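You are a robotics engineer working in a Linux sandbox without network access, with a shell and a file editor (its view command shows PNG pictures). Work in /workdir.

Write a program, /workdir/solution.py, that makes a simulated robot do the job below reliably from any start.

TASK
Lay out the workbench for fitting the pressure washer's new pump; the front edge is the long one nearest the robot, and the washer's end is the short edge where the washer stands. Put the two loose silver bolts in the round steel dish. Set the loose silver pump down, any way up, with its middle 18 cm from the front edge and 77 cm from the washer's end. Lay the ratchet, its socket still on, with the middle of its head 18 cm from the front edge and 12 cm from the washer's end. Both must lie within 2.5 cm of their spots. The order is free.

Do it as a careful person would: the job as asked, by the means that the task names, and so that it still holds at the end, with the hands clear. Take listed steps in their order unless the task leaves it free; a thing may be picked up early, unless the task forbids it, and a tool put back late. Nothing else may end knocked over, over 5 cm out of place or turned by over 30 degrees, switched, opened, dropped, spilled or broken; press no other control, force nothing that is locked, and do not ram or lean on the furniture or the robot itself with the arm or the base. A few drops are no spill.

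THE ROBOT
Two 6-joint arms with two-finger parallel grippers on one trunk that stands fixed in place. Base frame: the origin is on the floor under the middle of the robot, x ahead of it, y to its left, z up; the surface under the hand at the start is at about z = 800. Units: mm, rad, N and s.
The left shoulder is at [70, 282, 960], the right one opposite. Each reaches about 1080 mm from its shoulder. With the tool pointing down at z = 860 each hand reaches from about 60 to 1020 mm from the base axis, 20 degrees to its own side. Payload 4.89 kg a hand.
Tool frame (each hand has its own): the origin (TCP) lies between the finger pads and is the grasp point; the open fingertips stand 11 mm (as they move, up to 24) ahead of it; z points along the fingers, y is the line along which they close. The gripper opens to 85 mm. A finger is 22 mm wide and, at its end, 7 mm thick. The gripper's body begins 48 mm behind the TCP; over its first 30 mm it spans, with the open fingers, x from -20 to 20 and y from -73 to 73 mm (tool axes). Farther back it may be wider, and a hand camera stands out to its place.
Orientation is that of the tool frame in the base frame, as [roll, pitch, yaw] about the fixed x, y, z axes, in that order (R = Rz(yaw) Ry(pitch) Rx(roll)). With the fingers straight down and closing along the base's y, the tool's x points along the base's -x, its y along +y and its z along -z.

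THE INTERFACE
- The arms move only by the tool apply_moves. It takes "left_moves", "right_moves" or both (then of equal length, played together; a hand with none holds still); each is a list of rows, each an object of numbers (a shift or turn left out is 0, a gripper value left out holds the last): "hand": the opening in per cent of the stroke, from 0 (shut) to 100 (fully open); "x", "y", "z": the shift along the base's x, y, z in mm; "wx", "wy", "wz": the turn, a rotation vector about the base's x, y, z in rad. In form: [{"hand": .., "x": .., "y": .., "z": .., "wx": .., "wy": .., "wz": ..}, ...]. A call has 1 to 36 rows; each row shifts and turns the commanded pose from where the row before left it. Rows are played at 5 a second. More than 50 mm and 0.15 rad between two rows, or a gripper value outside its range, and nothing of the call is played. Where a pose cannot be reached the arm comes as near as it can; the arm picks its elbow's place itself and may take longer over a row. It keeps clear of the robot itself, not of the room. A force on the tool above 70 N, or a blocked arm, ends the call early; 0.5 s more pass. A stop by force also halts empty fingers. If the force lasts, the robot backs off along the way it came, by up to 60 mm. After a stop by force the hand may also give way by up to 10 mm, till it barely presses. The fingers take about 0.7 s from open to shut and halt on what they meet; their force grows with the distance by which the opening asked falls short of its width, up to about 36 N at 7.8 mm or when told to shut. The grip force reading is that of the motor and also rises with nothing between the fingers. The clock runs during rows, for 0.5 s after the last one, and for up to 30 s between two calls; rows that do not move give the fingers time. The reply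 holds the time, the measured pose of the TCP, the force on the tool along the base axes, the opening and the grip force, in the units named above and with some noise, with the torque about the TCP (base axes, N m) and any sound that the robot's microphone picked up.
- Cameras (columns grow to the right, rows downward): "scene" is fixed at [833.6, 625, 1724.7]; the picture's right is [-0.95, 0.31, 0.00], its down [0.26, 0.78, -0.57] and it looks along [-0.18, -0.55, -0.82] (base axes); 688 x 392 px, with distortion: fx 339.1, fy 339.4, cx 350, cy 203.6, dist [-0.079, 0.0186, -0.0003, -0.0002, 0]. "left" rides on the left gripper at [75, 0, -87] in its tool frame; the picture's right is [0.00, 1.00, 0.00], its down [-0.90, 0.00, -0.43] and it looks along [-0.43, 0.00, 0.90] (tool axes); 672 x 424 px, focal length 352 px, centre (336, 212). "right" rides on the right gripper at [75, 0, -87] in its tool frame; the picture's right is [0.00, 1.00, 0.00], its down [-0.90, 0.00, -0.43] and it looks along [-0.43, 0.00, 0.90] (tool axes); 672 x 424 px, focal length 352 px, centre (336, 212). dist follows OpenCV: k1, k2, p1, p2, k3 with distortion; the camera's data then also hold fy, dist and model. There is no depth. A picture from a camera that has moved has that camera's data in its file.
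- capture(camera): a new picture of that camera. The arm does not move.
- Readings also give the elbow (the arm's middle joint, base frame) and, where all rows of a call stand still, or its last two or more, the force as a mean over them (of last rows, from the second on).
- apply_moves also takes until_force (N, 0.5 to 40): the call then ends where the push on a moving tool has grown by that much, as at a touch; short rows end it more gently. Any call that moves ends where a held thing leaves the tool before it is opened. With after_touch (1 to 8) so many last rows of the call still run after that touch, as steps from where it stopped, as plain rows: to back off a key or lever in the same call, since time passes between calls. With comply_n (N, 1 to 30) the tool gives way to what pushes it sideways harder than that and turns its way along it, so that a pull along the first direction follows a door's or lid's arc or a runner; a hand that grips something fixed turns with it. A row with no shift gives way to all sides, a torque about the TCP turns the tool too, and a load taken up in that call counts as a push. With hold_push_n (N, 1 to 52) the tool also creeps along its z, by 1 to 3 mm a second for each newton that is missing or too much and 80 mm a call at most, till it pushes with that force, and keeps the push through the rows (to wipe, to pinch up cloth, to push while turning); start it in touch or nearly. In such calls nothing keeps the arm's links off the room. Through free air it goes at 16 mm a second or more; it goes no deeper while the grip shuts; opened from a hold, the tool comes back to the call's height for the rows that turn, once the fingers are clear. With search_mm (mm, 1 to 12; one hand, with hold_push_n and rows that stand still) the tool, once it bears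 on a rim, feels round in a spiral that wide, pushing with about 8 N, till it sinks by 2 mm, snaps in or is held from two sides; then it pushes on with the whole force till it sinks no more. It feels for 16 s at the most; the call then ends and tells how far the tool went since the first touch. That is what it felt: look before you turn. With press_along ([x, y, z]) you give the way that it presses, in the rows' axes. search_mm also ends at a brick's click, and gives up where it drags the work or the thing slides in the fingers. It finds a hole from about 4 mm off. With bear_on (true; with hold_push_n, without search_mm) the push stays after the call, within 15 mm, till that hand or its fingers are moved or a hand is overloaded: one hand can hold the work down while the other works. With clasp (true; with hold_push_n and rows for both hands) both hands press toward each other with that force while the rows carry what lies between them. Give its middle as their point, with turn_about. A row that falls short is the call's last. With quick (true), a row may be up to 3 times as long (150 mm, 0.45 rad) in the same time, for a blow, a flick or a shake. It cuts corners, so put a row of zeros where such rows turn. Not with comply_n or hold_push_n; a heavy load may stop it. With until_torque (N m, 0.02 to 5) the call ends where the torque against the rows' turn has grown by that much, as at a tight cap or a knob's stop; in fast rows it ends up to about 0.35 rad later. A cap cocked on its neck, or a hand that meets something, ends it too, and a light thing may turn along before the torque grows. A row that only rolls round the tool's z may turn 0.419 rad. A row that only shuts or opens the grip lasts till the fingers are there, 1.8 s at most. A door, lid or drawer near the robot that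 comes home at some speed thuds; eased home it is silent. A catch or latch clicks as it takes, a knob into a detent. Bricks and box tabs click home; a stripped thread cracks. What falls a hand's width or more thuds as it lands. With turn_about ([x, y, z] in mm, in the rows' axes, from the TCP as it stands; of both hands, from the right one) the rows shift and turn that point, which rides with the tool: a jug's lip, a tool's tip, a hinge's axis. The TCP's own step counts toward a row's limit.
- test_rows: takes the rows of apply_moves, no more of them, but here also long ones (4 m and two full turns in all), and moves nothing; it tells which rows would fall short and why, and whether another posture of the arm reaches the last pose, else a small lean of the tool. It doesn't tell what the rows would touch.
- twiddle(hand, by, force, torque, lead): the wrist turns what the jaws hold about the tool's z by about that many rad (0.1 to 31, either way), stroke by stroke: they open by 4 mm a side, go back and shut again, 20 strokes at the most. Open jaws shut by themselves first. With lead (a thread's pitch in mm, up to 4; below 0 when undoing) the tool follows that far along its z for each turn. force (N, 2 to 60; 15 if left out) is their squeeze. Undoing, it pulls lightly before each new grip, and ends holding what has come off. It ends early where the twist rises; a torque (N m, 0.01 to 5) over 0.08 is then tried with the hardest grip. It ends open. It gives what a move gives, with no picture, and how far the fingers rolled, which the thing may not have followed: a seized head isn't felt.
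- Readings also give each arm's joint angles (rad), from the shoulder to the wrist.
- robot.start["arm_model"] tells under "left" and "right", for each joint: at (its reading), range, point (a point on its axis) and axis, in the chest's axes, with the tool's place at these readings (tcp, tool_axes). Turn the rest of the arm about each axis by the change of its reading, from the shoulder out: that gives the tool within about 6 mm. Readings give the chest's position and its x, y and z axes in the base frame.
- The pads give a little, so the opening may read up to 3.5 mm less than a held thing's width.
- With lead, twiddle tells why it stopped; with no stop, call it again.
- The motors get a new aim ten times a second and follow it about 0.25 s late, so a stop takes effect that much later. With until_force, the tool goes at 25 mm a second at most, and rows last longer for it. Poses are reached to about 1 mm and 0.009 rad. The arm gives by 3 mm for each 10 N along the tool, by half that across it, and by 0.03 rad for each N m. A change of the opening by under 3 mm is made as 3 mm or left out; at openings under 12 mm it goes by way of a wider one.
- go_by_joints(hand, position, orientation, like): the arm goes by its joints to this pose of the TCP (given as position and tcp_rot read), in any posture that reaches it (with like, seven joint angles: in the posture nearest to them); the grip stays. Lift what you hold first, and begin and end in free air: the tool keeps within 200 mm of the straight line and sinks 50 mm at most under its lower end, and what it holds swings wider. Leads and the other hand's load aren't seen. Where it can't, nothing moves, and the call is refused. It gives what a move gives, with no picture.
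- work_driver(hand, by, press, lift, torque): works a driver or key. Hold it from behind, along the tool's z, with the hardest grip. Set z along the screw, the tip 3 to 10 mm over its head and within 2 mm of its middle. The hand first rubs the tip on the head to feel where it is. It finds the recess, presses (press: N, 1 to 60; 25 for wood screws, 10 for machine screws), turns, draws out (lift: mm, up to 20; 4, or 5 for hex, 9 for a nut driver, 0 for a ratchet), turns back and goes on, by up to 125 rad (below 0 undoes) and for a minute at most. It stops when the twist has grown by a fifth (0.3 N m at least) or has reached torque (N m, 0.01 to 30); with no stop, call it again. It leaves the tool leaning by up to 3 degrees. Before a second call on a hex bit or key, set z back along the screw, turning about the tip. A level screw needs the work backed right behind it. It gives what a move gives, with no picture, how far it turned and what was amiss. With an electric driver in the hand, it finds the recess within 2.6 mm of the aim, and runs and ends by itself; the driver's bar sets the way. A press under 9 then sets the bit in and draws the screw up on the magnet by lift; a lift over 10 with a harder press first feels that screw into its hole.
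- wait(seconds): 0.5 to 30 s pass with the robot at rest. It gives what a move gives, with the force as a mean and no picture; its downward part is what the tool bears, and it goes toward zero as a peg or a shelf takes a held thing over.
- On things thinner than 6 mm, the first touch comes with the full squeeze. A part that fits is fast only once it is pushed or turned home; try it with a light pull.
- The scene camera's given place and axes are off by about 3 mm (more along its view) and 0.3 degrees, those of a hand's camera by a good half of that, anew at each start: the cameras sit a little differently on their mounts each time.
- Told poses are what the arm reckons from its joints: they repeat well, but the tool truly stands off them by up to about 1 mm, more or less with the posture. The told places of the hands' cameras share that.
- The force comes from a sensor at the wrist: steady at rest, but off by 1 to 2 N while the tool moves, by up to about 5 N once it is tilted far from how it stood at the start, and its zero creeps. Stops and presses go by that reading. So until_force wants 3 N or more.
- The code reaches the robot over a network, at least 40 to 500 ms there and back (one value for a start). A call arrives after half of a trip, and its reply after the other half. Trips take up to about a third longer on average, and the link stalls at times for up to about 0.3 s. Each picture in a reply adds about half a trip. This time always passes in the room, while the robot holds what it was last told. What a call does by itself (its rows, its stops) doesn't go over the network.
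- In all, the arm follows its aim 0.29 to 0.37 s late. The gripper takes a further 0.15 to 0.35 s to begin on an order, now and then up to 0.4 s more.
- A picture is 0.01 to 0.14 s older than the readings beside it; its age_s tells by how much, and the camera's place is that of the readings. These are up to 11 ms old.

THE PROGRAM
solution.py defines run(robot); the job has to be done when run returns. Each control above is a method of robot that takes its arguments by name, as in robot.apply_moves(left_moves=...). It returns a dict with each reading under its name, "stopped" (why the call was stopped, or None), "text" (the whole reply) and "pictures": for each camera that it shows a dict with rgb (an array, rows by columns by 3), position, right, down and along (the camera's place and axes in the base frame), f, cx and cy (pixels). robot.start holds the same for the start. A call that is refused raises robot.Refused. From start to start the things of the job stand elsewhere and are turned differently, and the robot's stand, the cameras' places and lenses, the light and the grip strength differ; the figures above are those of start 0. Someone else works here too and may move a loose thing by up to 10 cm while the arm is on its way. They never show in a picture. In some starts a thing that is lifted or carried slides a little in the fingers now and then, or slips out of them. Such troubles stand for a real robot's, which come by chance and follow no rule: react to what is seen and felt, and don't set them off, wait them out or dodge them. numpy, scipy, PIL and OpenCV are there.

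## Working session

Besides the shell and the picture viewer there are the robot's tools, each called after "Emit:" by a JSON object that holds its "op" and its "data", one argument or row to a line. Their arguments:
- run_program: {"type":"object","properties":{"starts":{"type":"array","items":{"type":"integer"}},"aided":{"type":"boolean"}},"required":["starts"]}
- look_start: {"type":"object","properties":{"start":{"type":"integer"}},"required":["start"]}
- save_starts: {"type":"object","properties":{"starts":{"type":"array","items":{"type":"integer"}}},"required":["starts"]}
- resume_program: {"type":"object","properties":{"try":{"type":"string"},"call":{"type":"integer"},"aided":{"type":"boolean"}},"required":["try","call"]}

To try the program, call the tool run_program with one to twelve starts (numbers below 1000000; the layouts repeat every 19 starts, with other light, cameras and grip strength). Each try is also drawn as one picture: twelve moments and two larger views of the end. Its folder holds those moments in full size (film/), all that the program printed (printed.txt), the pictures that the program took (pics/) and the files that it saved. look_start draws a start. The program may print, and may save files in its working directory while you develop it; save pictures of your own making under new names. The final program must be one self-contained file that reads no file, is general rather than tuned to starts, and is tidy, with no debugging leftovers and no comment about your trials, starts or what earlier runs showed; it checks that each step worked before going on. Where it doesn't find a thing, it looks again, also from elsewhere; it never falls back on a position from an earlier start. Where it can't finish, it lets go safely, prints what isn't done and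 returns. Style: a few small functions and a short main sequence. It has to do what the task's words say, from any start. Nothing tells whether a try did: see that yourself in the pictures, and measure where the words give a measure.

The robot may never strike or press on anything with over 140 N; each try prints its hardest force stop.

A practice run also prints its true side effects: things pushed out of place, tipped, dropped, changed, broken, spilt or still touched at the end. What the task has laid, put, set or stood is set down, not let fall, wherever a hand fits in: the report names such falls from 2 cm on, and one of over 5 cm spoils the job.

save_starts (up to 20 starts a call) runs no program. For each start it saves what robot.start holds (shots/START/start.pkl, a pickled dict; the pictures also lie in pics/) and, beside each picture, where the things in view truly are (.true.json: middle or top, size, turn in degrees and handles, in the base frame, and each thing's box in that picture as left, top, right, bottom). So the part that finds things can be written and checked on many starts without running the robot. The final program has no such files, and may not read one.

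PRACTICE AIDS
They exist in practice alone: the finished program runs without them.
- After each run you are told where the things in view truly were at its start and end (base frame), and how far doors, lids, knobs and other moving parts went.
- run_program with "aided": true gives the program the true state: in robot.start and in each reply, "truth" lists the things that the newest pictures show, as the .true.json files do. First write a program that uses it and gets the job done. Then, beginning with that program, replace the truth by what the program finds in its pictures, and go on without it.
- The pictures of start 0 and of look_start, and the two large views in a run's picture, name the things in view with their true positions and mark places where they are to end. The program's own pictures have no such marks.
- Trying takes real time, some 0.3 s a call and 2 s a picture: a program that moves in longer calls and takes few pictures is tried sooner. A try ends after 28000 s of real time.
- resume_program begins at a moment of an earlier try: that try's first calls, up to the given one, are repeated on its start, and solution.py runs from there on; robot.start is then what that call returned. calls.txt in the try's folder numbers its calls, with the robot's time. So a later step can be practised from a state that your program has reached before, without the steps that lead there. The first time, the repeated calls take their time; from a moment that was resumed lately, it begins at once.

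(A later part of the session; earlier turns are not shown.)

Emit:
{"op": "run_program", "data": {
  "starts": [1900,2851,3802,4753,5704,6655,7606,8557,9508,10459,11410,12361]
}}

```text
start 1900: the program ran to its end; ended at 354 s after 118 calls; force stops 0; side effects: none; picture: runs/019_start1900/film.png
truly, at the start (base frame, mm): pump bolt middle [845.0, 337.0, 806.0], turned -138.0 degrees; steel parts dish middle [615.0, 124.0, 821.0], turned 89.0 degrees; pump bolt middle [932.0, 367.0, 806.0], turned 30.0 degrees; new pump middle [560.0, -65.0, 868.0], turned -83.0 degrees; workbench top [882.0, -274.0, 800.0], turned -90.0 degrees; ratchet middle [990.0, 324.0, 813.0], turned -126.0 degrees; new pump drive sleeve middle [569.0, -52.0, 919.0], turned to 35.0 degrees (shut 0.0, open 360.0); new pump inlet nut middle [468.0, -108.0, 832.0], turned to 16.7 degrees (shut 0.0, open 360.0); socket middle [865.0, -270.0, 813.0], turned -115.0 degrees; new pump soap barb middle [525.0, 11.0, 852.0], slid to 0.0 (shut 0.0, open 0.0); socket middle [869.0, -306.0, 813.0], turned -95.0 degrees; socket middle [865.0, -342.0, 813.0], turned -75.0 degrees; socket middle [869.0, -378.0, 813.0], turned -55.0 degrees; extension bar middle [752.0, -500.0, 807.0], turned 2.0 degrees; right washer wheel middle [885.0, 36.0, 953.0], turned to 0.0 degrees (shut 0.0, open 360.0); spanner middle [600.0, -550.0, 804.0], turned -90.0 degrees
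truly, at the end (base frame, mm): pump bolt middle [640.0, 119.0, 820.0], turned -136.0 degrees; steel parts dish middle [615.0, 124.0, 821.0], turned 89.0 degrees; pump bolt middle [606.0, 93.0, 820.0], turned 34.0 degrees; new pump middle [662.0, -296.0, 868.0], turned -81.0 degrees; workbench top [882.0, -274.0, 800.0], turned -90.0 degrees; ratchet middle [719.0, 388.0, 813.0], turned -154.0 degrees; new pump drive sleeve middle [671.0, -283.0, 919.0], turned to 35.0 degrees (shut 0.0, open 360.0); ratchet reverse lever middle [671.0, 348.0, 817.0], turned to -25.0 degrees (shut -25.0, open 25.0); socket middle [639.0, 368.0, 817.0], turned -154.0 degrees; hose coupler middle [943.0, 296.0, 1169.0], turned -135.0 degrees; new pump inlet nut middle [572.0, -343.0, 832.0], turned to 31.0 degrees (shut 0.0, open 360.0); right washer wheel middle [885.0, 36.0, 953.0], turned to 0.0 degrees (shut 0.0, open 360.0); fuel tank middle [1020.0, 178.0, 1192.0], slid to -0.0 (shut 0.0, open 0.0); extension bar middle [752.0, -500.0, 807.0], turned 2.0 degrees; old pump inlet nut middle [1016.0, 203.0, 876.0], turned to -0.0 degrees (shut 0.0, open 360.0); spanner middle [600.0, -550.0, 804.0], turned -90.0 degrees
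truly, parts that move: new pump drive sleeve turns from 0 (shut) to 360 (open) degrees: 35 at the start, 35 to 35 on the way, 35 at the end; new pump inlet nut turns from 0 (shut) to 360 (open) degrees: 16.7 at the start, 16.7 to 31 on the way, 31 at the end; new pump soap barb slides from 0 (shut) to 0 (open) mm: 0 at the start, 0 to 0 on the way, 0 at the end; right washer wheel turns from 0 (shut) to 360 (open) degrees: 0 at the start, 0 to 0 on the way, 0 at the end; fuel tank slides from 0 (shut) to 0 (open) mm: -0 at the start, -0 to -0 on the way, -0 at the end; old pump inlet nut turns from 0 (shut) to 360 (open) degrees: -0 at the start, -0 to -0 on the way, -0 at the end; left engine lug slides from 0 (shut) to 0 (open) mm: 0 at the start, 0 to 0 on the way, 0 at the end; ratchet reverse lever turns from -25 (shut) to 25 (open) degrees: -25 at the start, -25 to -25 on the way, -25 at the end
The workbench is laid out.

start 2851: the program ran to its end; ended at 329 s after 120 calls; force stops 0; side effects: none; picture: runs/019_start2851/film.png
truly, at the start (base frame, mm): pump bolt middle [845.0, 287.0, 806.0], turned -138.0 degrees; steel parts dish middle [590.0, 46.0, 821.0], turned -12.0 degrees; pump bolt middle [932.0, 317.0, 806.0], turned 30.0 degrees; new pump middle [559.0, -144.0, 868.0], turned -83.0 degrees; workbench top [882.0, -324.0, 800.0], turned -90.0 degrees; ratchet middle [990.0, 274.0, 813.0], turned -126.0 degrees; new pump drive sleeve middle [568.0, -131.0, 919.0], turned to 35.0 degrees (shut 0.0, open 360.0); socket middle [865.0, -320.0, 813.0], turned -115.0 degrees; socket middle [869.0, -356.0, 813.0], turned -95.0 degrees; socket middle [865.0, -392.0, 813.0], turned -75.0 degrees; extension bar middle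 [752.0, -550.0, 807.0], turned 2.0 degrees; socket middle [869.0, -428.0, 813.0], turned -55.0 degrees; new pump soap barb middle [524.0, -68.0, 852.0], slid to 0.0 (shut 0.0, open 0.0); spanner middle [600.0, -600.0, 804.0], turned -90.0 degrees; hose coupler middle [943.0, 246.0, 1169.0], turned -135.0 degrees; right washer wheel middle [885.0, -14.0, 953.0], turned to 0.0 degrees (shut 0.0, open 360.0)
truly, at the end (base frame, mm): pump bolt middle [610.0, 49.0, 820.0], turned -136.0 degrees; steel parts dish middle [590.0, 46.0, 821.0], turned -12.0 degrees; pump bolt middle [577.0, 22.0, 820.0], turned 34.0 degrees; new pump middle [642.0, -352.0, 869.0], turned -83.0 degrees; workbench top [882.0, -324.0, 800.0], turned -90.0 degrees; ratchet middle [717.0, 340.0, 813.0], turned -154.0 degrees; new pump drive sleeve middle [646.0, -343.0, 921.0], turned to 35.0 degrees (shut 0.0, open 360.0); ratchet reverse lever middle [668.0, 300.0, 817.0], turned to -25.0 degrees (shut -25.0, open 25.0); socket middle [636.0, 320.0, 817.0], turned -154.0 degrees; hose coupler middle [943.0, 246.0, 1169.0], turned -135.0 degrees; new pump inlet nut middle [557.0, -395.0, 820.0], turned to 17.7 degrees (shut 0.0, open 360.0); right washer wheel middle [885.0, -14.0, 953.0], turned to 0.0 degrees (shut 0.0, open 360.0); fuel tank middle [1020.0, 128.0, 1192.0], slid to -0.0 (shut 0.0, open 0.0); extension bar middle [752.0, -550.0, 807.0], turned 2.0 degrees; spanner middle [600.0, -600.0, 804.0], turned -90.0 degrees; socket middle [865.0, -392.0, 813.0], turned -75.0 degrees
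truly, parts that move: new pump drive sleeve turns from 0 (shut) to 360 (open) degrees: 35 at the start, 35 to 35 on the way, 35 at the end; new pump soap barb slides from 0 (shut) to 0 (open) mm: 0 at the start, 0 to 0 on the way, 0 at the end; right washer wheel turns from 0 (shut) to 360 (open) degrees: 0 at the start, 0 to 0 on the way, 0 at the end; new pump inlet nut turns from 0 (shut) to 360 (open) degrees: 16.9 at the start, 16.9 to 17.7 on the way, 17.7 at the end; fuel tank slides from 0 (shut) to 0 (open) mm: -0 at the start, -0 to -0 on the way, -0 at the end; left washer wheel turns from 0 (shut) to 360 (open) degrees: 0 at the start, 0 to 0 on the way, 0 at the end; choke lever turns from -25 (shut) to 25 (open) degrees: 25 at the start, 25 to 25 on the way, 25 at the end; fuel valve turns from -25 (shut) to 25 (open) degrees: -25 at the start, -25 to -25 on the way, -25 at the end
The workbench is laid out.

start 3802: the program ran to its end; ended at 348 s after 120 calls; force stops 0; side effects: none; picture: runs/019_start3802/film.png
truly, at the start (base frame, mm): pump bolt middle [845.0, 287.0, 806.0], turned -138.0 degrees; steel parts dish middle [567.0, 72.0, 821.0], turned -28.0 degrees; pump bolt middle [932.0, 317.0, 806.0], turned 30.0 degrees; new pump middle [591.0, -219.0, 869.0], turned -86.0 degrees; workbench top [882.0, -324.0, 800.0], turned -90.0 degrees; ratchet middle [990.0, 274.0, 813.0], turned -126.0 degrees; new pump drive sleeve middle [595.0, -210.0, 921.0], turned to 35.0 degrees (shut 0.0, open 360.0); new pump inlet nut middle [503.0, -257.0, 820.0], turned to 18.7 degrees (shut 0.0, open 360.0); right washer wheel middle [885.0, -14.0, 953.0], turned to 0.0 degrees (shut 0.0, open 360.0); socket middle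 [928.0, 219.0, 817.0], turned -126.0 degrees; socket middle [865.0, -320.0, 813.0], turned -115.0 degrees; fuel tank middle [1020.0, 128.0, 1192.0], slid to -0.0 (shut 0.0, open 0.0); socket middle [869.0, -356.0, 813.0], turned -95.0 degrees
truly, at the end (base frame, mm): pump bolt middle [590.0, 74.0, 820.0], turned -136.0 degrees; steel parts dish middle [567.0, 72.0, 821.0], turned -28.0 degrees; pump bolt middle [557.0, 49.0, 820.0], turned 34.0 degrees; new pump middle [655.0, -345.0, 868.0], turned -85.0 degrees; workbench top [882.0, -324.0, 800.0], turned -90.0 degrees; ratchet middle [712.0, 337.0, 813.0], turned -153.0 degrees; new pump drive sleeve middle [665.0, -332.0, 919.0], turned to 35.0 degrees (shut 0.0, open 360.0); ratchet reverse lever middle [664.0, 297.0, 817.0], turned to -25.0 degrees (shut -25.0, open 25.0); socket middle [632.0, 316.0, 817.0], turned -153.0 degrees; new pump inlet nut middle [562.0, -386.0, 832.0], turned to 30.9 degrees (shut 0.0, open 360.0); right washer wheel middle [885.0, -14.0, 953.0], turned to 0.0 degrees (shut 0.0, open 360.0); extension bar middle [752.0, -550.0, 807.0], turned 2.0 degrees; fuel tank middle [1020.0, 128.0, 1192.0], slid to -0.0 (shut 0.0, open 0.0); spanner middle [600.0, -600.0, 804.0], turned -90.0 degrees; socket middle [865.0, -392.0, 813.0], turned -75.0 degrees; socket middle [865.0, -320.0, 813.0], turned -115.0 degrees
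truly, parts that move: new pump drive sleeve turns from 0 (shut) to 360 (open) degrees: 35 at the start, 35 to 35 on the way, 35 at the end; new pump inlet nut turns from 0 (shut) to 360 (open) degrees: 18.7 at the start, 18.7 to 30.9 on the way, 30.9 at the end; right washer wheel turns from 0 (shut) to 360 (open) degrees: 0 at the start, 0 to 0 on the way, 0 at the end; fuel tank slides from 0 (shut) to 0 (open) mm: -0 at the start, -0 to -0 on the way, -0 at the end; new pump soap barb slides from 0 (shut) to 0 (open) mm: 0 at the start, 0 to 0 on the way, 0 at the end; left washer wheel turns from 0 (shut) to 360 (open) degrees: 0 at the start, 0 to 0 on the way, 0 at the end; choke lever turns from -25 (shut) to 25 (open) degrees: 25 at the start, 25 to 25 on the way, 25 at the end; fuel valve turns from -25 (shut) to 25 (open) degrees: -25 at the start, -25 to -25 on the way, -25 at the end
The workbench is laid out.

start 4753: the program ran to its end; ended at 305 s after 119 calls; force stops 0; side effects: none; picture: runs/019_start4753/film.png
truly, at the start (base frame, mm): pump bolt middle [845.0, 287.0, 806.0], turned -138.0 degrees; steel parts dish middle [563.0, 87.0, 821.0], turned -110.0 degrees; pump bolt middle [932.0, 317.0, 806.0], turned 30.0 degrees; new pump middle [602.0, -185.0, 869.0], turned -86.0 degrees; workbench top [882.0, -324.0, 800.0], turned -90.0 degrees; ratchet middle [990.0, 274.0, 813.0], turned -126.0 degrees; new pump drive sleeve middle [605.0, -176.0, 921.0], turned to 35.0 degrees (shut 0.0, open 360.0); new pump inlet nut middle [514.0, -223.0, 820.0], turned to 18.8 degrees (shut 0.0, open 360.0); new pump soap barb middle [570.0, -108.0, 855.0], slid to 0.0 (shut 0.0, open 0.0); socket middle [865.0, -320.0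, 813.0], turned -115.0 degrees; socket middle [869.0, -356.0, 813.0], turned -95.0 degrees; socket middle [865.0, -392.0, 813.0], turned -75.0 degrees; extension bar middle [752.0, -550.0, 807.0], turned 2.0 degrees; hose coupler middle [943.0, 246.0, 1169.0], turned -135.0 degrees; spanner middle [600.0, -600.0, 804.0], turned -90.0 degrees; socket middle [869.0, -428.0, 813.0], turned -55.0 degrees
truly, at the end (base frame, mm): pump bolt middle [588.0, 90.0, 820.0], turned -136.0 degrees; steel parts dish middle [563.0, 87.0, 821.0], turned -110.0 degrees; pump bolt middle [556.0, 64.0, 820.0], turned 33.0 degrees; new pump middle [652.0, -344.0, 868.0], turned -87.0 degrees; workbench top [882.0, -324.0, 800.0], turned -90.0 degrees; ratchet middle [715.0, 336.0, 813.0], turned -154.0 degrees; new pump drive sleeve middle [662.0, -332.0, 919.0], turned to 35.0 degrees (shut 0.0, open 360.0); ratchet reverse lever middle [666.0, 297.0, 817.0], turned to -25.0 degrees (shut -25.0, open 25.0); socket middle [634.0, 317.0, 817.0], turned -154.0 degrees; hose coupler middle [943.0, 246.0, 1169.0], turned -135.0 degrees; new pump inlet nut middle [557.0, -381.0, 832.0], turned to 31.2 degrees (shut 0.0, open 360.0); right washer wheel middle [885.0, -14.0, 953.0], turned to 0.0 degrees (shut 0.0, open 360.0); fuel tank middle [1020.0, 128.0, 1192.0], slid to -0.0 (shut 0.0, open 0.0); extension bar middle [752.0, -550.0, 807.0], turned 2.0 degrees; spanner middle [600.0, -600.0, 804.0], turned -90.0 degrees; old pump inlet nut middle [1016.0, 153.0, 876.0], turned to -0.0 degrees (shut 0.0, open 360.0)
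truly, parts that move: new pump drive sleeve turns from 0 (shut) to 360 (open) degrees: 35 at the start, 35 to 35 on the way, 35 at the end; new pump inlet nut turns from 0 (shut) to 360 (open) degrees: 18.8 at the start, 18.8 to 31.2 on the way, 31.2 at the end; new pump soap barb slides from 0 (shut) to 0 (open) mm: 0 at the start, 0 to 0 on the way, 0 at the end; right washer wheel turns from 0 (shut) to 360 (open) degrees: 0 at the start, 0 to 0 on the way, 0 at the end; fuel tank slides from 0 (shut) to 0 (open) mm: -0 at the start, -0 to -0 on the way, -0 at the end; old pump inlet nut turns from 0 (shut) to 360 (open) degrees: -0 at the start, -0 to -0 on the way, -0 at the end; left washer wheel turns from 0 (shut) to 360 (open) degrees: 0 at the start, 0 to 0 on the way, 0 at the end; choke lever turns from -25 (shut) to 25 (open) degrees: 25 at the start, 25 to 25 on the way, 25 at the end
The workbench is laid out.

start 5704: the program ran to its end; ended at 345 s after 121 calls; force stops 0; side effects: none; picture: runs/019_start5704/film.png
truly, at the start (base frame, mm): pump bolt middle [845.0, 288.0, 806.0], turned -138.0 degrees; steel parts dish middle [577.0, 18.0, 821.0], turned -11.0 degrees; pump bolt middle [932.0, 318.0, 806.0], turned 30.0 degrees; new pump middle [596.0, -222.0, 869.0], turned -86.0 degrees; workbench top [883.0, -323.0, 800.0], turned -90.0 degrees; ratchet middle [990.0, 274.0, 813.0], turned -126.0 degrees; new pump drive sleeve middle [600.0, -213.0, 921.0], turned to 35.0 degrees (shut 0.0, open 360.0); new pump soap barb middle [564.0, -145.0, 855.0], slid to 0.0 (shut 0.0, open 0.0); new pump inlet nut middle [508.0, -260.0, 820.0], turned to 18.7 degrees (shut 0.0, open 360.0); hose coupler middle [943.0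, 246.0, 1169.0], turned -135.0 degrees; right washer wheel middle [885.0, -13.0, 953.0], turned to 0.0 degrees (shut 0.0, open 360.0)
truly, at the end (base frame, mm): pump bolt middle [598.0, 19.0, 820.0], turned -136.0 degrees; steel parts dish middle [577.0, 18.0, 821.0], turned -11.0 degrees; pump bolt middle [566.0, -4.0, 820.0], turned 34.0 degrees; new pump middle [655.0, -348.0, 868.0], turned -86.0 degrees; workbench top [883.0, -323.0, 800.0], turned -90.0 degrees; ratchet middle [715.0, 338.0, 813.0], turned -154.0 degrees; new pump drive sleeve middle [665.0, -335.0, 919.0], turned to 35.0 degrees (shut 0.0, open 360.0); ratchet reverse lever middle [666.0, 299.0, 817.0], turned to -25.0 degrees (shut -25.0, open 25.0); socket middle [634.0, 319.0, 817.0], turned -154.0 degrees; hose coupler middle [943.0, 246.0, 1169.0], turned -135.0 degrees; new pump inlet nut middle [561.0, -387.0, 832.0], turned to 31.7 degrees (shut 0.0, open 360.0); right washer wheel middle [885.0, -13.0, 953.0], turned to 0.0 degrees (shut 0.0, open 360.0); fuel tank middle [1020.0, 128.0, 1192.0], slid to -0.0 (shut 0.0, open 0.0); extension bar middle [752.0, -550.0, 807.0], turned 2.0 degrees; spanner middle [600.0, -600.0, 804.0], turned -90.0 degrees; old pump inlet nut middle [1016.0, 153.0, 876.0], turned to -0.0 degrees (shut 0.0, open 360.0)
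truly, parts that move: new pump drive sleeve turns from 0 (shut) to 360 (open) degrees: 35 at the start, 35 to 35 on the way, 35 at the end; new pump soap barb slides from 0 (shut) to 0 (open) mm: 0 at the start, 0 to 0 on the way, 0 at the end; new pump inlet nut turns from 0 (shut) to 360 (open) degrees: 18.7 at the start, 18.7 to 31.7 on the way, 31.7 at the end; right washer wheel turns from 0 (shut) to 360 (open) degrees: 0 at the start, 0 to 0 on the way, 0 at the end; fuel tank slides from 0 (shut) to 0 (open) mm: -0 at the start, -0 to -0 on the way, -0 at the end; old pump inlet nut turns from 0 (shut) to 360 (open) degrees: -0 at the start, -0 to -0 on the way, -0 at the end; left washer wheel turns from 0 (shut) to 360 (open) degrees: 0 at the start, 0 to 0 on the way, 0 at the end; ratchet reverse lever turns from -25 (shut) to 25 (open) degrees: -25 at the start, -25 to -25 on the way, -25 at the end
The workbench is laid out.

start 6655: the program ran to its end; ended at 349 s after 119 calls; force stops 0; side effects: none; picture: runs/019_start6655/film.png
truly, at the start (base frame, mm): pump bolt middle [895.0, 338.0, 806.0], turned -138.0 degrees; steel parts dish middle [582.0, 152.0, 821.0], turned -105.0 degrees; pump bolt middle [982.0, 368.0, 806.0], turned 30.0 degrees; new pump middle [652.0, -97.0, 869.0], turned -86.0 degrees; workbench top [933.0, -273.0, 800.0], turned -90.0 degrees; ratchet middle [1040.0, 324.0, 813.0], turned -126.0 degrees; new pump drive sleeve middle [656.0, -88.0, 921.0], turned to 35.0 degrees (shut 0.0, open 360.0); new pump soap barb middle [620.0, -20.0, 855.0], slid to 0.0 (shut 0.0, open 0.0); new pump inlet nut middle [564.0, -135.0, 820.0], turned to 18.8 degrees (shut 0.0, open 360.0)
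truly, at the end (base frame, mm): pump bolt middle [602.0, 154.0, 820.0], turned -136.0 degrees; steel parts dish middle [582.0, 152.0, 821.0], turned -105.0 degrees; pump bolt middle [569.0, 130.0, 820.0], turned 34.0 degrees; new pump middle [704.0, -296.0, 868.0], turned -83.0 degrees; workbench top [933.0, -273.0, 800.0], turned -90.0 degrees; ratchet middle [762.0, 388.0, 813.0], turned -153.0 degrees; new pump drive sleeve middle [714.0, -283.0, 919.0], turned to 35.0 degrees (shut 0.0, open 360.0); ratchet reverse lever middle [714.0, 348.0, 817.0], turned to -25.0 degrees (shut -25.0, open 25.0); socket middle [681.0, 368.0, 817.0], turned -153.0 degrees; hose coupler middle [993.0, 296.0, 1169.0], turned -135.0 degrees; new pump inlet nut middle [612.0, -340.0, 832.0], turned to 25.4 degrees (shut 0.0, open 360.0); right washer wheel middle [935.0, 37.0, 953.0], turned to 0.0 degrees (shut 0.0, open 360.0); fuel tank middle [1070.0, 178.0, 1192.0], slid to -0.0 (shut 0.0, open 0.0); extension bar middle [802.0, -500.0, 807.0], turned 2.0 degrees; spanner middle [650.0, -550.0, 804.0], turned -90.0 degrees; old pump inlet nut middle [1066.0, 203.0, 876.0], turned to -0.0 degrees (shut 0.0, open 360.0)
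truly, parts that move: new pump drive sleeve turns from 0 (shut) to 360 (open) degrees: 35 at the start, 35 to 35 on the way, 35 at the end; new pump soap barb slides from 0 (shut) to 0 (open) mm: 0 at the start, 0 to 0 on the way, 0 at the end; new pump inlet nut turns from 0 (shut) to 360 (open) degrees: 18.8 at the start, 18.8 to 25.4 on the way, 25.4 at the end; right washer wheel turns from 0 (shut) to 360 (open) degrees: 0 at the start, 0 to 0 on the way, 0 at the end; fuel tank slides from 0 (shut) to 0 (open) mm: -0 at the start, -0 to -0 on the way, -0 at the end; old pump inlet nut turns from 0 (shut) to 360 (open) degrees: -0 at the start, -0 to -0 on the way, -0 at the end; ratchet reverse lever turns from -25 (shut) to 25 (open) degrees: -25 at the start, -25 to -25 on the way, -25 at the end; left washer wheel turns from 0 (shut) to 360 (open) degrees: 0 at the start, 0 to 0 on the way, 0 at the end
The workbench is laid out.

start 7606: the program ran to its end; ended at 335 s after 120 calls; force stops 0; side effects: none; picture: runs/019_start7606/film.png
truly, at the start (base frame, mm): pump bolt middle [795.0, 338.0, 806.0], turned -138.0 degrees; steel parts dish middle [506.0, 124.0, 821.0], turned -13.0 degrees; pump bolt middle [882.0, 367.0, 806.0], turned 30.0 degrees; new pump middle [536.0, -69.0, 869.0], turned -86.0 degrees; workbench top [832.0, -274.0, 800.0], turned -90.0 degrees; ratchet middle [940.0, 324.0, 813.0], turned -126.0 degrees; new pump drive sleeve middle [540.0, -60.0, 921.0], turned to 35.0 degrees (shut 0.0, open 360.0); new pump inlet nut middle [448.0, -107.0, 820.0], turned to 18.7 degrees (shut 0.0, open 360.0); hose coupler middle [893.0, 296.0, 1169.0], turned -135.0 degrees; socket middle [815.0, -270.0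, 813.0], turned -115.0 degrees; socket middle [819.0, -306.0, 813.0], turned -95.0 degrees; socket middle [815.0, -342.0, 813.0], turned -75.0 degrees; fuel tank middle [970.0, 178.0, 1192.0], slid to -0.0 (shut 0.0, open 0.0); right washer wheel middle [835.0, 36.0, 953.0], turned to 0.0 degrees (shut 0.0, open 360.0); pressure hose middle [954.0, 296.0, 1360.0]; extension bar middle [702.0, -500.0, 807.0], turned 2.0 degrees
truly, at the end (base frame, mm): pump bolt middle [528.0, 124.0, 820.0], turned -136.0 degrees; steel parts dish middle [506.0, 124.0, 821.0], turned -13.0 degrees; pump bolt middle [496.0, 94.0, 820.0], turned 34.0 degrees; new pump middle [593.0, -304.0, 869.0], turned -89.0 degrees; workbench top [832.0, -274.0, 800.0], turned -90.0 degrees; ratchet middle [661.0, 387.0, 813.0], turned -154.0 degrees; new pump drive sleeve middle [597.0, -296.0, 922.0], turned to 35.0 degrees (shut 0.0, open 360.0); ratchet reverse lever middle [612.0, 348.0, 817.0], turned to -25.0 degrees (shut -25.0, open 25.0); socket middle [580.0, 367.0, 817.0], turned -154.0 degrees; hose coupler middle [893.0, 296.0, 1169.0], turned -135.0 degrees; new pump inlet nut middle [504.0, -337.0, 818.0], turned to 31.5 degrees (shut 0.0, open 360.0); right washer wheel middle [835.0, 36.0, 953.0], turned to 0.0 degrees (shut 0.0, open 360.0); extension bar middle [702.0, -500.0, 807.0], turned 2.0 degrees; fuel tank middle [970.0, 178.0, 1192.0], slid to -0.0 (shut 0.0, open 0.0); spanner middle [550.0, -550.0, 804.0], turned -90.0 degrees; socket middle [815.0, -342.0, 813.0], turned -75.0 degrees
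truly, parts that move: new pump drive sleeve turns from 0 (shut) to 360 (open) degrees: 35 at the start, 35 to 35 on the way, 35 at the end; new pump inlet nut turns from 0 (shut) to 360 (open) degrees: 18.7 at the start, 18.7 to 31.5 on the way, 31.5 at the end; fuel tank slides from 0 (shut) to 0 (open) mm: -0 at the start, -0 to -0 on the way, -0 at the end; right washer wheel turns from 0 (shut) to 360 (open) degrees: 0 at the start, 0 to 0 on the way, 0 at the end; new pump soap barb slides from 0 (shut) to 0 (open) mm: 0 at the start, 0 to 0 on the way, 0 at the end; ratchet reverse lever turns from -25 (shut) to 25 (open) degrees: -25 at the start, -25 to -25 on the way, -25 at the end; old pump inlet nut turns from 0 (shut) to 360 (open) degrees: -0 at the start, -0 to -0 on the way, -0 at the end; left washer wheel turns from 0 (shut) to 360 (open) degrees: 0 at the start, 0 to 0 on the way, 0 at the end
The workbench is laid out.

start 8557: the program ran to its end; ended at 341 s after 122 calls; force stops 0; side effects: none; picture: runs/019_start8557/film.png
truly, at the start (base frame, mm): pump bolt middle [845.0, 288.0, 806.0], turned -138.0 degrees; steel parts dish middle [595.0, 18.0, 821.0], turned -109.0 degrees; pump bolt middle [932.0, 318.0, 806.0], turned 30.0 degrees; new pump middle [593.0, -195.0, 869.0], turned -86.0 degrees; workbench top [883.0, -323.0, 800.0], turned -90.0 degrees; ratchet middle [990.0, 274.0, 813.0], turned -126.0 degrees; new pump drive sleeve middle [597.0, -186.0, 921.0], turned to 35.0 degrees (shut 0.0, open 360.0); new pump inlet nut middle [505.0, -233.0, 820.0], turned to 18.8 degrees (shut 0.0, open 360.0); new pump soap barb middle [561.0, -118.0, 855.0], slid to 0.0 (shut 0.0, open 0.0); hose coupler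 middle [943.0, 246.0, 1169.0], turned -135.0 degrees; right washer wheel middle [885.0, -13.0, 953.0], turned to 0.0 degrees (shut 0.0, open 360.0)
truly, at the end (base frame, mm): pump bolt middle [616.0, 23.0, 820.0], turned -136.0 degrees; steel parts dish middle [595.0, 18.0, 821.0], turned -109.0 degrees; pump bolt middle [583.0, -2.0, 820.0], turned 33.0 degrees; new pump middle [657.0, -350.0, 868.0], turned -86.0 degrees; workbench top [883.0, -323.0, 800.0], turned -90.0 degrees; ratchet middle [713.0, 337.0, 813.0], turned -154.0 degrees; new pump drive sleeve middle [667.0, -338.0, 919.0], turned to 35.0 degrees (shut 0.0, open 360.0); ratchet reverse lever middle [665.0, 298.0, 817.0], turned to -25.0 degrees (shut -25.0, open 25.0); socket middle [633.0, 318.0, 817.0], turned -154.0 degrees; hose coupler middle [943.0, 246.0, 1169.0], turned -135.0 degrees; new pump inlet nut middle [563.0, -389.0, 832.0], turned to 31.3 degrees (shut 0.0, open 360.0); right washer wheel middle [885.0, -13.0, 953.0], turned to 0.0 degrees (shut 0.0, open 360.0); extension bar middle [752.0, -550.0, 807.0], turned 2.0 degrees; fuel tank middle [1020.0, 128.0, 1192.0], slid to -0.0 (shut 0.0, open 0.0); spanner middle [600.0, -600.0, 804.0], turned -90.0 degrees; old pump inlet nut middle [1016.0, 153.0, 876.0], turned to -0.0 degrees (shut 0.0, open 360.0)
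truly, parts that move: new pump drive sleeve turns from 0 (shut) to 360 (open) degrees: 35 at the start, 35 to 35 on the way, 35 at the end; new pump inlet nut turns from 0 (shut) to 360 (open) degrees: 18.8 at the start, 18.8 to 31.3 on the way, 31.3 at the end; new pump soap barb slides from 0 (shut) to 0 (open) mm: 0 at the start, 0 to 0 on the way, 0 at the end; right washer wheel turns from 0 (shut) to 360 (open) degrees: 0 at the start, 0 to 0 on the way, 0 at the end; fuel tank slides from 0 (shut) to 0 (open) mm: -0 at the start, -0 to -0 on the way, -0 at the end; old pump inlet nut turns from 0 (shut) to 360 (open) degrees: -0 at the start, -0 to -0 on the way, -0 at the end; left engine lug slides from 0 (shut) to 0 (open) mm: 0 at the start, 0 to 0 on the way, 0 at the end; old pump soap barb slides from 0 (shut) to 0 (open) mm: -0 at the start, -0 to -0 on the way, -0 at the end
The workbench is laid out.

start 9508: the program ran to its end; ended at 302 s after 121 calls; force stops 0; side effects: none; picture: runs/019_start9508/film.png
truly, at the start (base frame, mm): pump bolt middle [845.0, 337.0, 806.0], turned -138.0 degrees; steel parts dish middle [612.0, 88.0, 821.0], turned 89.0 degrees; pump bolt middle [932.0, 367.0, 806.0], turned 30.0 degrees; new pump middle [671.0, -156.0, 869.0], turned -86.0 degrees; workbench top [882.0, -274.0, 800.0], turned -90.0 degrees; ratchet middle [990.0, 324.0, 813.0], turned -126.0 degrees; new pump drive sleeve middle [675.0, -147.0, 921.0], turned to 35.0 degrees (shut 0.0, open 360.0); new pump soap barb middle [639.0, -79.0, 855.0], slid to 0.0 (shut 0.0, open 0.0); new pump inlet nut middle [583.0, -194.0, 820.0], turned to 18.7 degrees (shut 0.0, open 360.0); hose coupler middle [943.0, 296.0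, 1169.0], turned -135.0 degrees; right washer wheel middle [885.0, 36.0, 953.0], turned to 0.0 degrees (shut 0.0, open 360.0); socket middle [865.0, -270.0, 813.0], turned -115.0 degrees; socket middle [869.0, -306.0, 813.0], turned -95.0 degrees
truly, at the end (base frame, mm): pump bolt middle [633.0, 91.0, 820.0], turned -135.0 degrees; steel parts dish middle [612.0, 88.0, 821.0], turned 89.0 degrees; pump bolt middle [596.0, 65.0, 820.0], turned 33.0 degrees; new pump middle [649.0, -297.0, 868.0], turned -83.0 degrees; workbench top [882.0, -274.0, 800.0], turned -90.0 degrees; ratchet middle [714.0, 388.0, 813.0], turned -154.0 degrees; new pump drive sleeve middle [659.0, -284.0, 919.0], turned to 35.0 degrees (shut 0.0, open 360.0); ratchet reverse lever middle [665.0, 348.0, 817.0], turned to -25.0 degrees (shut -25.0, open 25.0); socket middle [633.0, 368.0, 817.0], turned -154.0 degrees; hose coupler middle [943.0, 296.0, 1169.0], turned -135.0 degrees; new pump inlet nut middle [557.0, -340.0, 832.0], turned to 22.4 degrees (shut 0.0, open 360.0); right washer wheel middle [885.0, 36.0, 953.0], turned to 0.0 degrees (shut 0.0, open 360.0); extension bar middle [752.0, -500.0, 807.0], turned 2.0 degrees; fuel tank middle [1020.0, 178.0, 1192.0], slid to -0.0 (shut 0.0, open 0.0); spanner middle [600.0, -550.0, 804.0], turned -90.0 degrees; old pump inlet nut middle [1016.0, 203.0, 876.0], turned to -0.0 degrees (shut 0.0, open 360.0)
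truly, parts that move: new pump drive sleeve turns from 0 (shut) to 360 (open) degrees: 35 at the start, 35 to 35 on the way, 35 at the end; new pump soap barb slides from 0 (shut) to 0 (open) mm: 0 at the start, 0 to 0 on the way, 0 at the end; new pump inlet nut turns from 0 (shut) to 360 (open) degrees: 18.7 at the start, 18.7 to 22.4 on the way, 22.4 at the end; right washer wheel turns from 0 (shut) to 360 (open) degrees: 0 at the start, 0 to 0 on the way, 0 at the end; fuel tank slides from 0 (shut) to 0 (open) mm: -0 at the start, -0 to -0 on the way, -0 at the end; old pump inlet nut turns from 0 (shut) to 360 (open) degrees: -0 at the start, -0 to -0 on the way, -0 at the end; left washer wheel turns from 0 (shut) to 360 (open) degrees: 0 at the start, 0 to 0 on the way, 0 at the end; ratchet reverse lever turns from -25 (shut) to 25 (open) degrees: -25 at the start, -25 to -25 on the way, -25 at the end
The workbench is laid out.

start 10459: the program ran to its end; ended at 320 s after 121 calls; force stops 0; side effects: none; picture: runs/019_start10459/film.png
truly, at the start (base frame, mm): pump bolt middle [845.0, 237.0, 806.0], turned -138.0 degrees; steel parts dish middle [562.0, 8.0, 821.0], turned 76.0 degrees; pump bolt middle [932.0, 267.0, 806.0], turned 30.0 degrees; new pump middle [584.0, -225.0, 869.0], turned -86.0 degrees; workbench top [882.0, -374.0, 800.0], turned -90.0 degrees; ratchet middle [990.0, 224.0, 813.0], turned -126.0 degrees; new pump drive sleeve middle [587.0, -216.0, 921.0], turned to 35.0 degrees (shut 0.0, open 360.0); hose coupler middle [943.0, 196.0, 1169.0], turned -135.0 degrees; new pump inlet nut middle [496.0, -263.0, 820.0], turned to 18.9 degrees (shut 0.0, open 360.0); socket middle [928.0, 169.0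, 817.0], turned -126.0 degrees; right washer wheel middle [885.0, -64.0, 953.0], turned to 0.0 degrees (shut 0.0, open 360.0); socket middle [865.0, -370.0, 813.0], turned -115.0 degrees; fuel tank middle [1020.0, 78.0, 1192.0], slid to -0.0 (shut 0.0, open 0.0); socket middle [869.0, -406.0, 813.0], turned -95.0 degrees
truly, at the end (base frame, mm): pump bolt middle [583.0, 14.0, 820.0], turned -136.0 degrees; steel parts dish middle [562.0, 8.0, 821.0], turned 76.0 degrees; pump bolt middle [550.0, -13.0, 820.0], turned 34.0 degrees; new pump middle [645.0, -402.0, 869.0], turned -88.0 degrees; workbench top [882.0, -374.0, 800.0], turned -90.0 degrees; ratchet middle [713.0, 291.0, 813.0], turned -154.0 degrees; new pump drive sleeve middle [649.0, -394.0, 921.0], turned to 35.0 degrees (shut 0.0, open 360.0); ratchet reverse lever middle [664.0, 252.0, 817.0], turned to -25.0 degrees (shut -25.0, open 25.0); socket middle [632.0, 272.0, 817.0], turned -154.0 degrees; hose coupler middle [943.0, 196.0, 1169.0], turned -135.0 degrees; new pump inlet nut middle [556.0, -438.0, 819.0], turned to 31.5 degrees (shut 0.0, open 360.0); right washer wheel middle [885.0, -64.0, 953.0], turned to 0.0 degrees (shut 0.0, open 360.0); extension bar middle [752.0, -600.0, 807.0], turned 2.0 degrees; fuel tank middle [1020.0, 78.0, 1192.0], slid to -0.0 (shut 0.0, open 0.0); spanner middle [600.0, -650.0, 804.0], turned -90.0 degrees; old pump inlet nut middle [1016.0, 103.0, 876.0], turned to -0.0 degrees (shut 0.0, open 360.0)
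truly, parts that move: new pump drive sleeve turns from 0 (shut) to 360 (open) degrees: 35 at the start, 35 to 35 on the way, 35 at the end; new pump inlet nut turns from 0 (shut) to 360 (open) degrees: 18.9 at the start, 18.9 to 31.5 on the way, 31.5 at the end; right washer wheel turns from 0 (shut) to 360 (open) degrees: 0 at the start, 0 to 0 on the way, 0 at the end; fuel tank slides from 0 (shut) to 0 (open) mm: -0 at the start, -0 to -0 on the way, -0 at the end; old pump inlet nut turns from 0 (shut) to 360 (open) degrees: -0 at the start, -0 to -0 on the way, -0 at the end; new pump soap barb slides from 0 (shut) to 0 (open) mm: 0 at the start, 0 to 0 on the way, 0 at the end; left washer wheel turns from 0 (shut) to 360 (open) degrees: 0 at the start, 0 to 0 on the way, 0 at the end; ratchet reverse lever turns from -25 (shut) to 25 (open) degrees: -25 at the start, -25 to -25 on the way, -25 at the end
The workbench is laid out.

start 11410: the program ran to its end; ended at 346 s after 141 calls; force stops 0; side effects: none; picture: runs/019_start11410/film.png
truly, at the start (base frame, mm): pump bolt middle [795.0, 338.0, 806.0], turned -138.0 degrees; steel parts dish middle [542.0, 158.0, 821.0], turned 164.0 degrees; pump bolt middle [882.0, 367.0, 806.0], turned 30.0 degrees; new pump middle [510.0, -52.0, 869.0], turned -86.0 degrees; workbench top [832.0, -274.0, 800.0], turned -90.0 degrees; ratchet middle [940.0, 324.0, 813.0], turned -126.0 degrees; new pump drive sleeve middle [513.0, -43.0, 921.0], turned to 35.0 degrees (shut 0.0, open 360.0); new pump inlet nut middle [422.0, -90.0, 820.0], turned to 18.8 degrees (shut 0.0, open 360.0); hose coupler middle [893.0, 296.0, 1169.0], turned -135.0 degrees; new pump soap barb middle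 [478.0, 25.0, 855.0], slid to 0.0 (shut 0.0, open 0.0); right washer wheel middle [835.0, 36.0, 953.0], turned to 0.0 degrees (shut 0.0, open 360.0); socket middle [815.0, -270.0, 813.0], turned -115.0 degrees; socket middle [819.0, -306.0, 813.0], turned -95.0 degrees; fuel tank middle [970.0, 178.0, 1192.0], slid to -0.0 (shut 0.0, open 0.0); socket middle [878.0, 269.0, 817.0], turned -126.0 degrees; socket middle [815.0, -342.0, 813.0], turned -75.0 degrees
truly, at the end (base frame, mm): pump bolt middle [564.0, 159.0, 820.0], turned -136.0 degrees; steel parts dish middle [542.0, 158.0, 821.0], turned 164.0 degrees; pump bolt middle [532.0, 134.0, 820.0], turned 33.0 degrees; new pump middle [595.0, -307.0, 869.0], turned -87.0 degrees; workbench top [832.0, -274.0, 800.0], turned -90.0 degrees; ratchet middle [665.0, 384.0, 813.0], turned -154.0 degrees; new pump drive sleeve middle [598.0, -298.0, 922.0], turned to 35.0 degrees (shut 0.0, open 360.0); ratchet reverse lever middle [617.0, 345.0, 817.0], turned to -25.0 degrees (shut -25.0, open 25.0); socket middle [585.0, 364.0, 817.0], turned -154.0 degrees; hose coupler middle [893.0, 296.0, 1169.0], turned -135.0 degrees; new pump inlet nut middle [507.0, -344.0, 818.0], turned to 31.1 degrees (shut 0.0, open 360.0); right washer wheel middle [835.0, 36.0, 953.0], turned to 0.0 degrees (shut 0.0, open 360.0); fuel tank middle [970.0, 178.0, 1192.0], slid to -0.0 (shut 0.0, open 0.0); extension bar middle [702.0, -500.0, 807.0], turned 2.0 degrees; old pump inlet nut middle [966.0, 203.0, 876.0], turned to -0.0 degrees (shut 0.0, open 360.0); spanner middle [550.0, -550.0, 804.0], turned -90.0 degrees
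truly, parts that move: new pump drive sleeve turns from 0 (shut) to 360 (open) degrees: 35 at the start, 35 to 35 on the way, 35 at the end; new pump inlet nut turns from 0 (shut) to 360 (open) degrees: 18.8 at the start, 18.8 to 31.5 on the way, 31.1 at the end; new pump soap barb slides from 0 (shut) to 0 (open) mm: 0 at the start, 0 to 0 on the way, 0 at the end; right washer wheel turns from 0 (shut) to 360 (open) degrees: 0 at the start, 0 to 0 on the way, 0 at the end; fuel tank slides from 0 (shut) to 0 (open) mm: -0 at the start, -0 to -0 on the way, -0 at the end; old pump inlet nut turns from 0 (shut) to 360 (open) degrees: -0 at the start, -0 to -0 on the way, -0 at the end; ratchet reverse lever turns from -25 (shut) to 25 (open) degrees: -25 at the start, -25 to -25 on the way, -25 at the end; left washer wheel turns from 0 (shut) to 360 (open) degrees: 0 at the start, 0 to 0 on the way, 0 at the end
The workbench is laid out.

start 12361: the program ran to its end; ended at 304 s after 121 calls; force stops 0; side effects: none; picture: runs/019_start12361/film.png
truly, at the start (base frame, mm): pump bolt middle [795.0, 238.0, 806.0], turned -138.0 degrees; steel parts dish middle [524.0, 21.0, 821.0], turned -21.0 degrees; pump bolt middle [882.0, 267.0, 806.0], turned 30.0 degrees; new pump middle [621.0, -256.0, 869.0], turned -86.0 degrees; workbench top [832.0, -374.0, 800.0], turned -90.0 degrees; ratchet middle [940.0, 224.0, 813.0], turned -126.0 degrees; new pump drive sleeve middle [624.0, -247.0, 921.0], turned to 35.0 degrees (shut 0.0, open 360.0); new pump inlet nut middle [533.0, -294.0, 820.0], turned to 18.7 degrees (shut 0.0, open 360.0); hose coupler middle [893.0, 196.0, 1169.0], turned -135.0 degrees; right washer wheel middle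 [835.0, -64.0, 953.0], turned to 0.0 degrees (shut 0.0, open 360.0); socket middle [815.0, -370.0, 813.0], turned -115.0 degrees; socket middle [819.0, -406.0, 813.0], turned -95.0 degrees; fuel tank middle [970.0, 78.0, 1192.0], slid to -0.0 (shut 0.0, open 0.0); extension bar middle [702.0, -600.0, 807.0], turned 2.0 degrees; socket middle [878.0, 169.0, 817.0], turned -126.0 degrees; pressure hose middle [954.0, 196.0, 1360.0]
truly, at the end (base frame, mm): pump bolt middle [547.0, 24.0, 820.0], turned -136.0 degrees; steel parts dish middle [524.0, 21.0, 821.0], turned -21.0 degrees; pump bolt middle [514.0, -2.0, 820.0], turned 33.0 degrees; new pump middle [605.0, -398.0, 868.0], turned -84.0 degrees; workbench top [832.0, -374.0, 800.0], turned -90.0 degrees; ratchet middle [663.0, 290.0, 813.0], turned -154.0 degrees; new pump drive sleeve middle [615.0, -385.0, 919.0], turned to 35.0 degrees (shut 0.0, open 360.0); ratchet reverse lever middle [614.0, 250.0, 817.0], turned to -25.0 degrees (shut -25.0, open 25.0); socket middle [582.0, 270.0, 817.0], turned -154.0 degrees; hose coupler middle [893.0, 196.0, 1169.0], turned -135.0 degrees; new pump inlet nut middle [512.0, -440.0, 832.0], turned to 31.2 degrees (shut 0.0, open 360.0); right washer wheel middle [835.0, -64.0, 953.0], turned to 0.0 degrees (shut 0.0, open 360.0); fuel tank middle [970.0, 78.0, 1192.0], slid to -0.0 (shut 0.0, open 0.0); extension bar middle [702.0, -600.0, 807.0], turned 2.0 degrees; old pump inlet nut middle [966.0, 103.0, 876.0], turned to -0.0 degrees (shut 0.0, open 360.0); spanner middle [550.0, -650.0, 804.0], turned -90.0 degrees
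truly, parts that move: new pump drive sleeve turns from 0 (shut) to 360 (open) degrees: 35 at the start, 35 to 35 on the way, 35 at the end; new pump inlet nut turns from 0 (shut) to 360 (open) degrees: 18.7 at the start, 18.7 to 31.2 on the way, 31.2 at the end; right washer wheel turns from 0 (shut) to 360 (open) degrees: 0 at the start, 0 to 0 on the way, 0 at the end; fuel tank slides from 0 (shut) to 0 (open) mm: -0 at the start, -0 to -0 on the way, -0 at the end; old pump inlet nut turns from 0 (shut) to 360 (open) degrees: -0 at the start, -0 to -0 on the way, -0 at the end; new pump soap barb slides from 0 (shut) to 0 (open) mm: 0 at the start, 0 to 0 on the way, 0 at the end; left washer wheel turns from 0 (shut) to 360 (open) degrees: 0 at the start, 0 to 0 on the way, 0 at the end; choke lever turns from -25 (shut) to 25 (open) degrees: 25 at the start, 25 to 25 on the way, 25 at the end
The workbench is laid out.
```

```bash
cd /workdir; cmp solution.py dev/final_a.py
```

```text
(no output)
```

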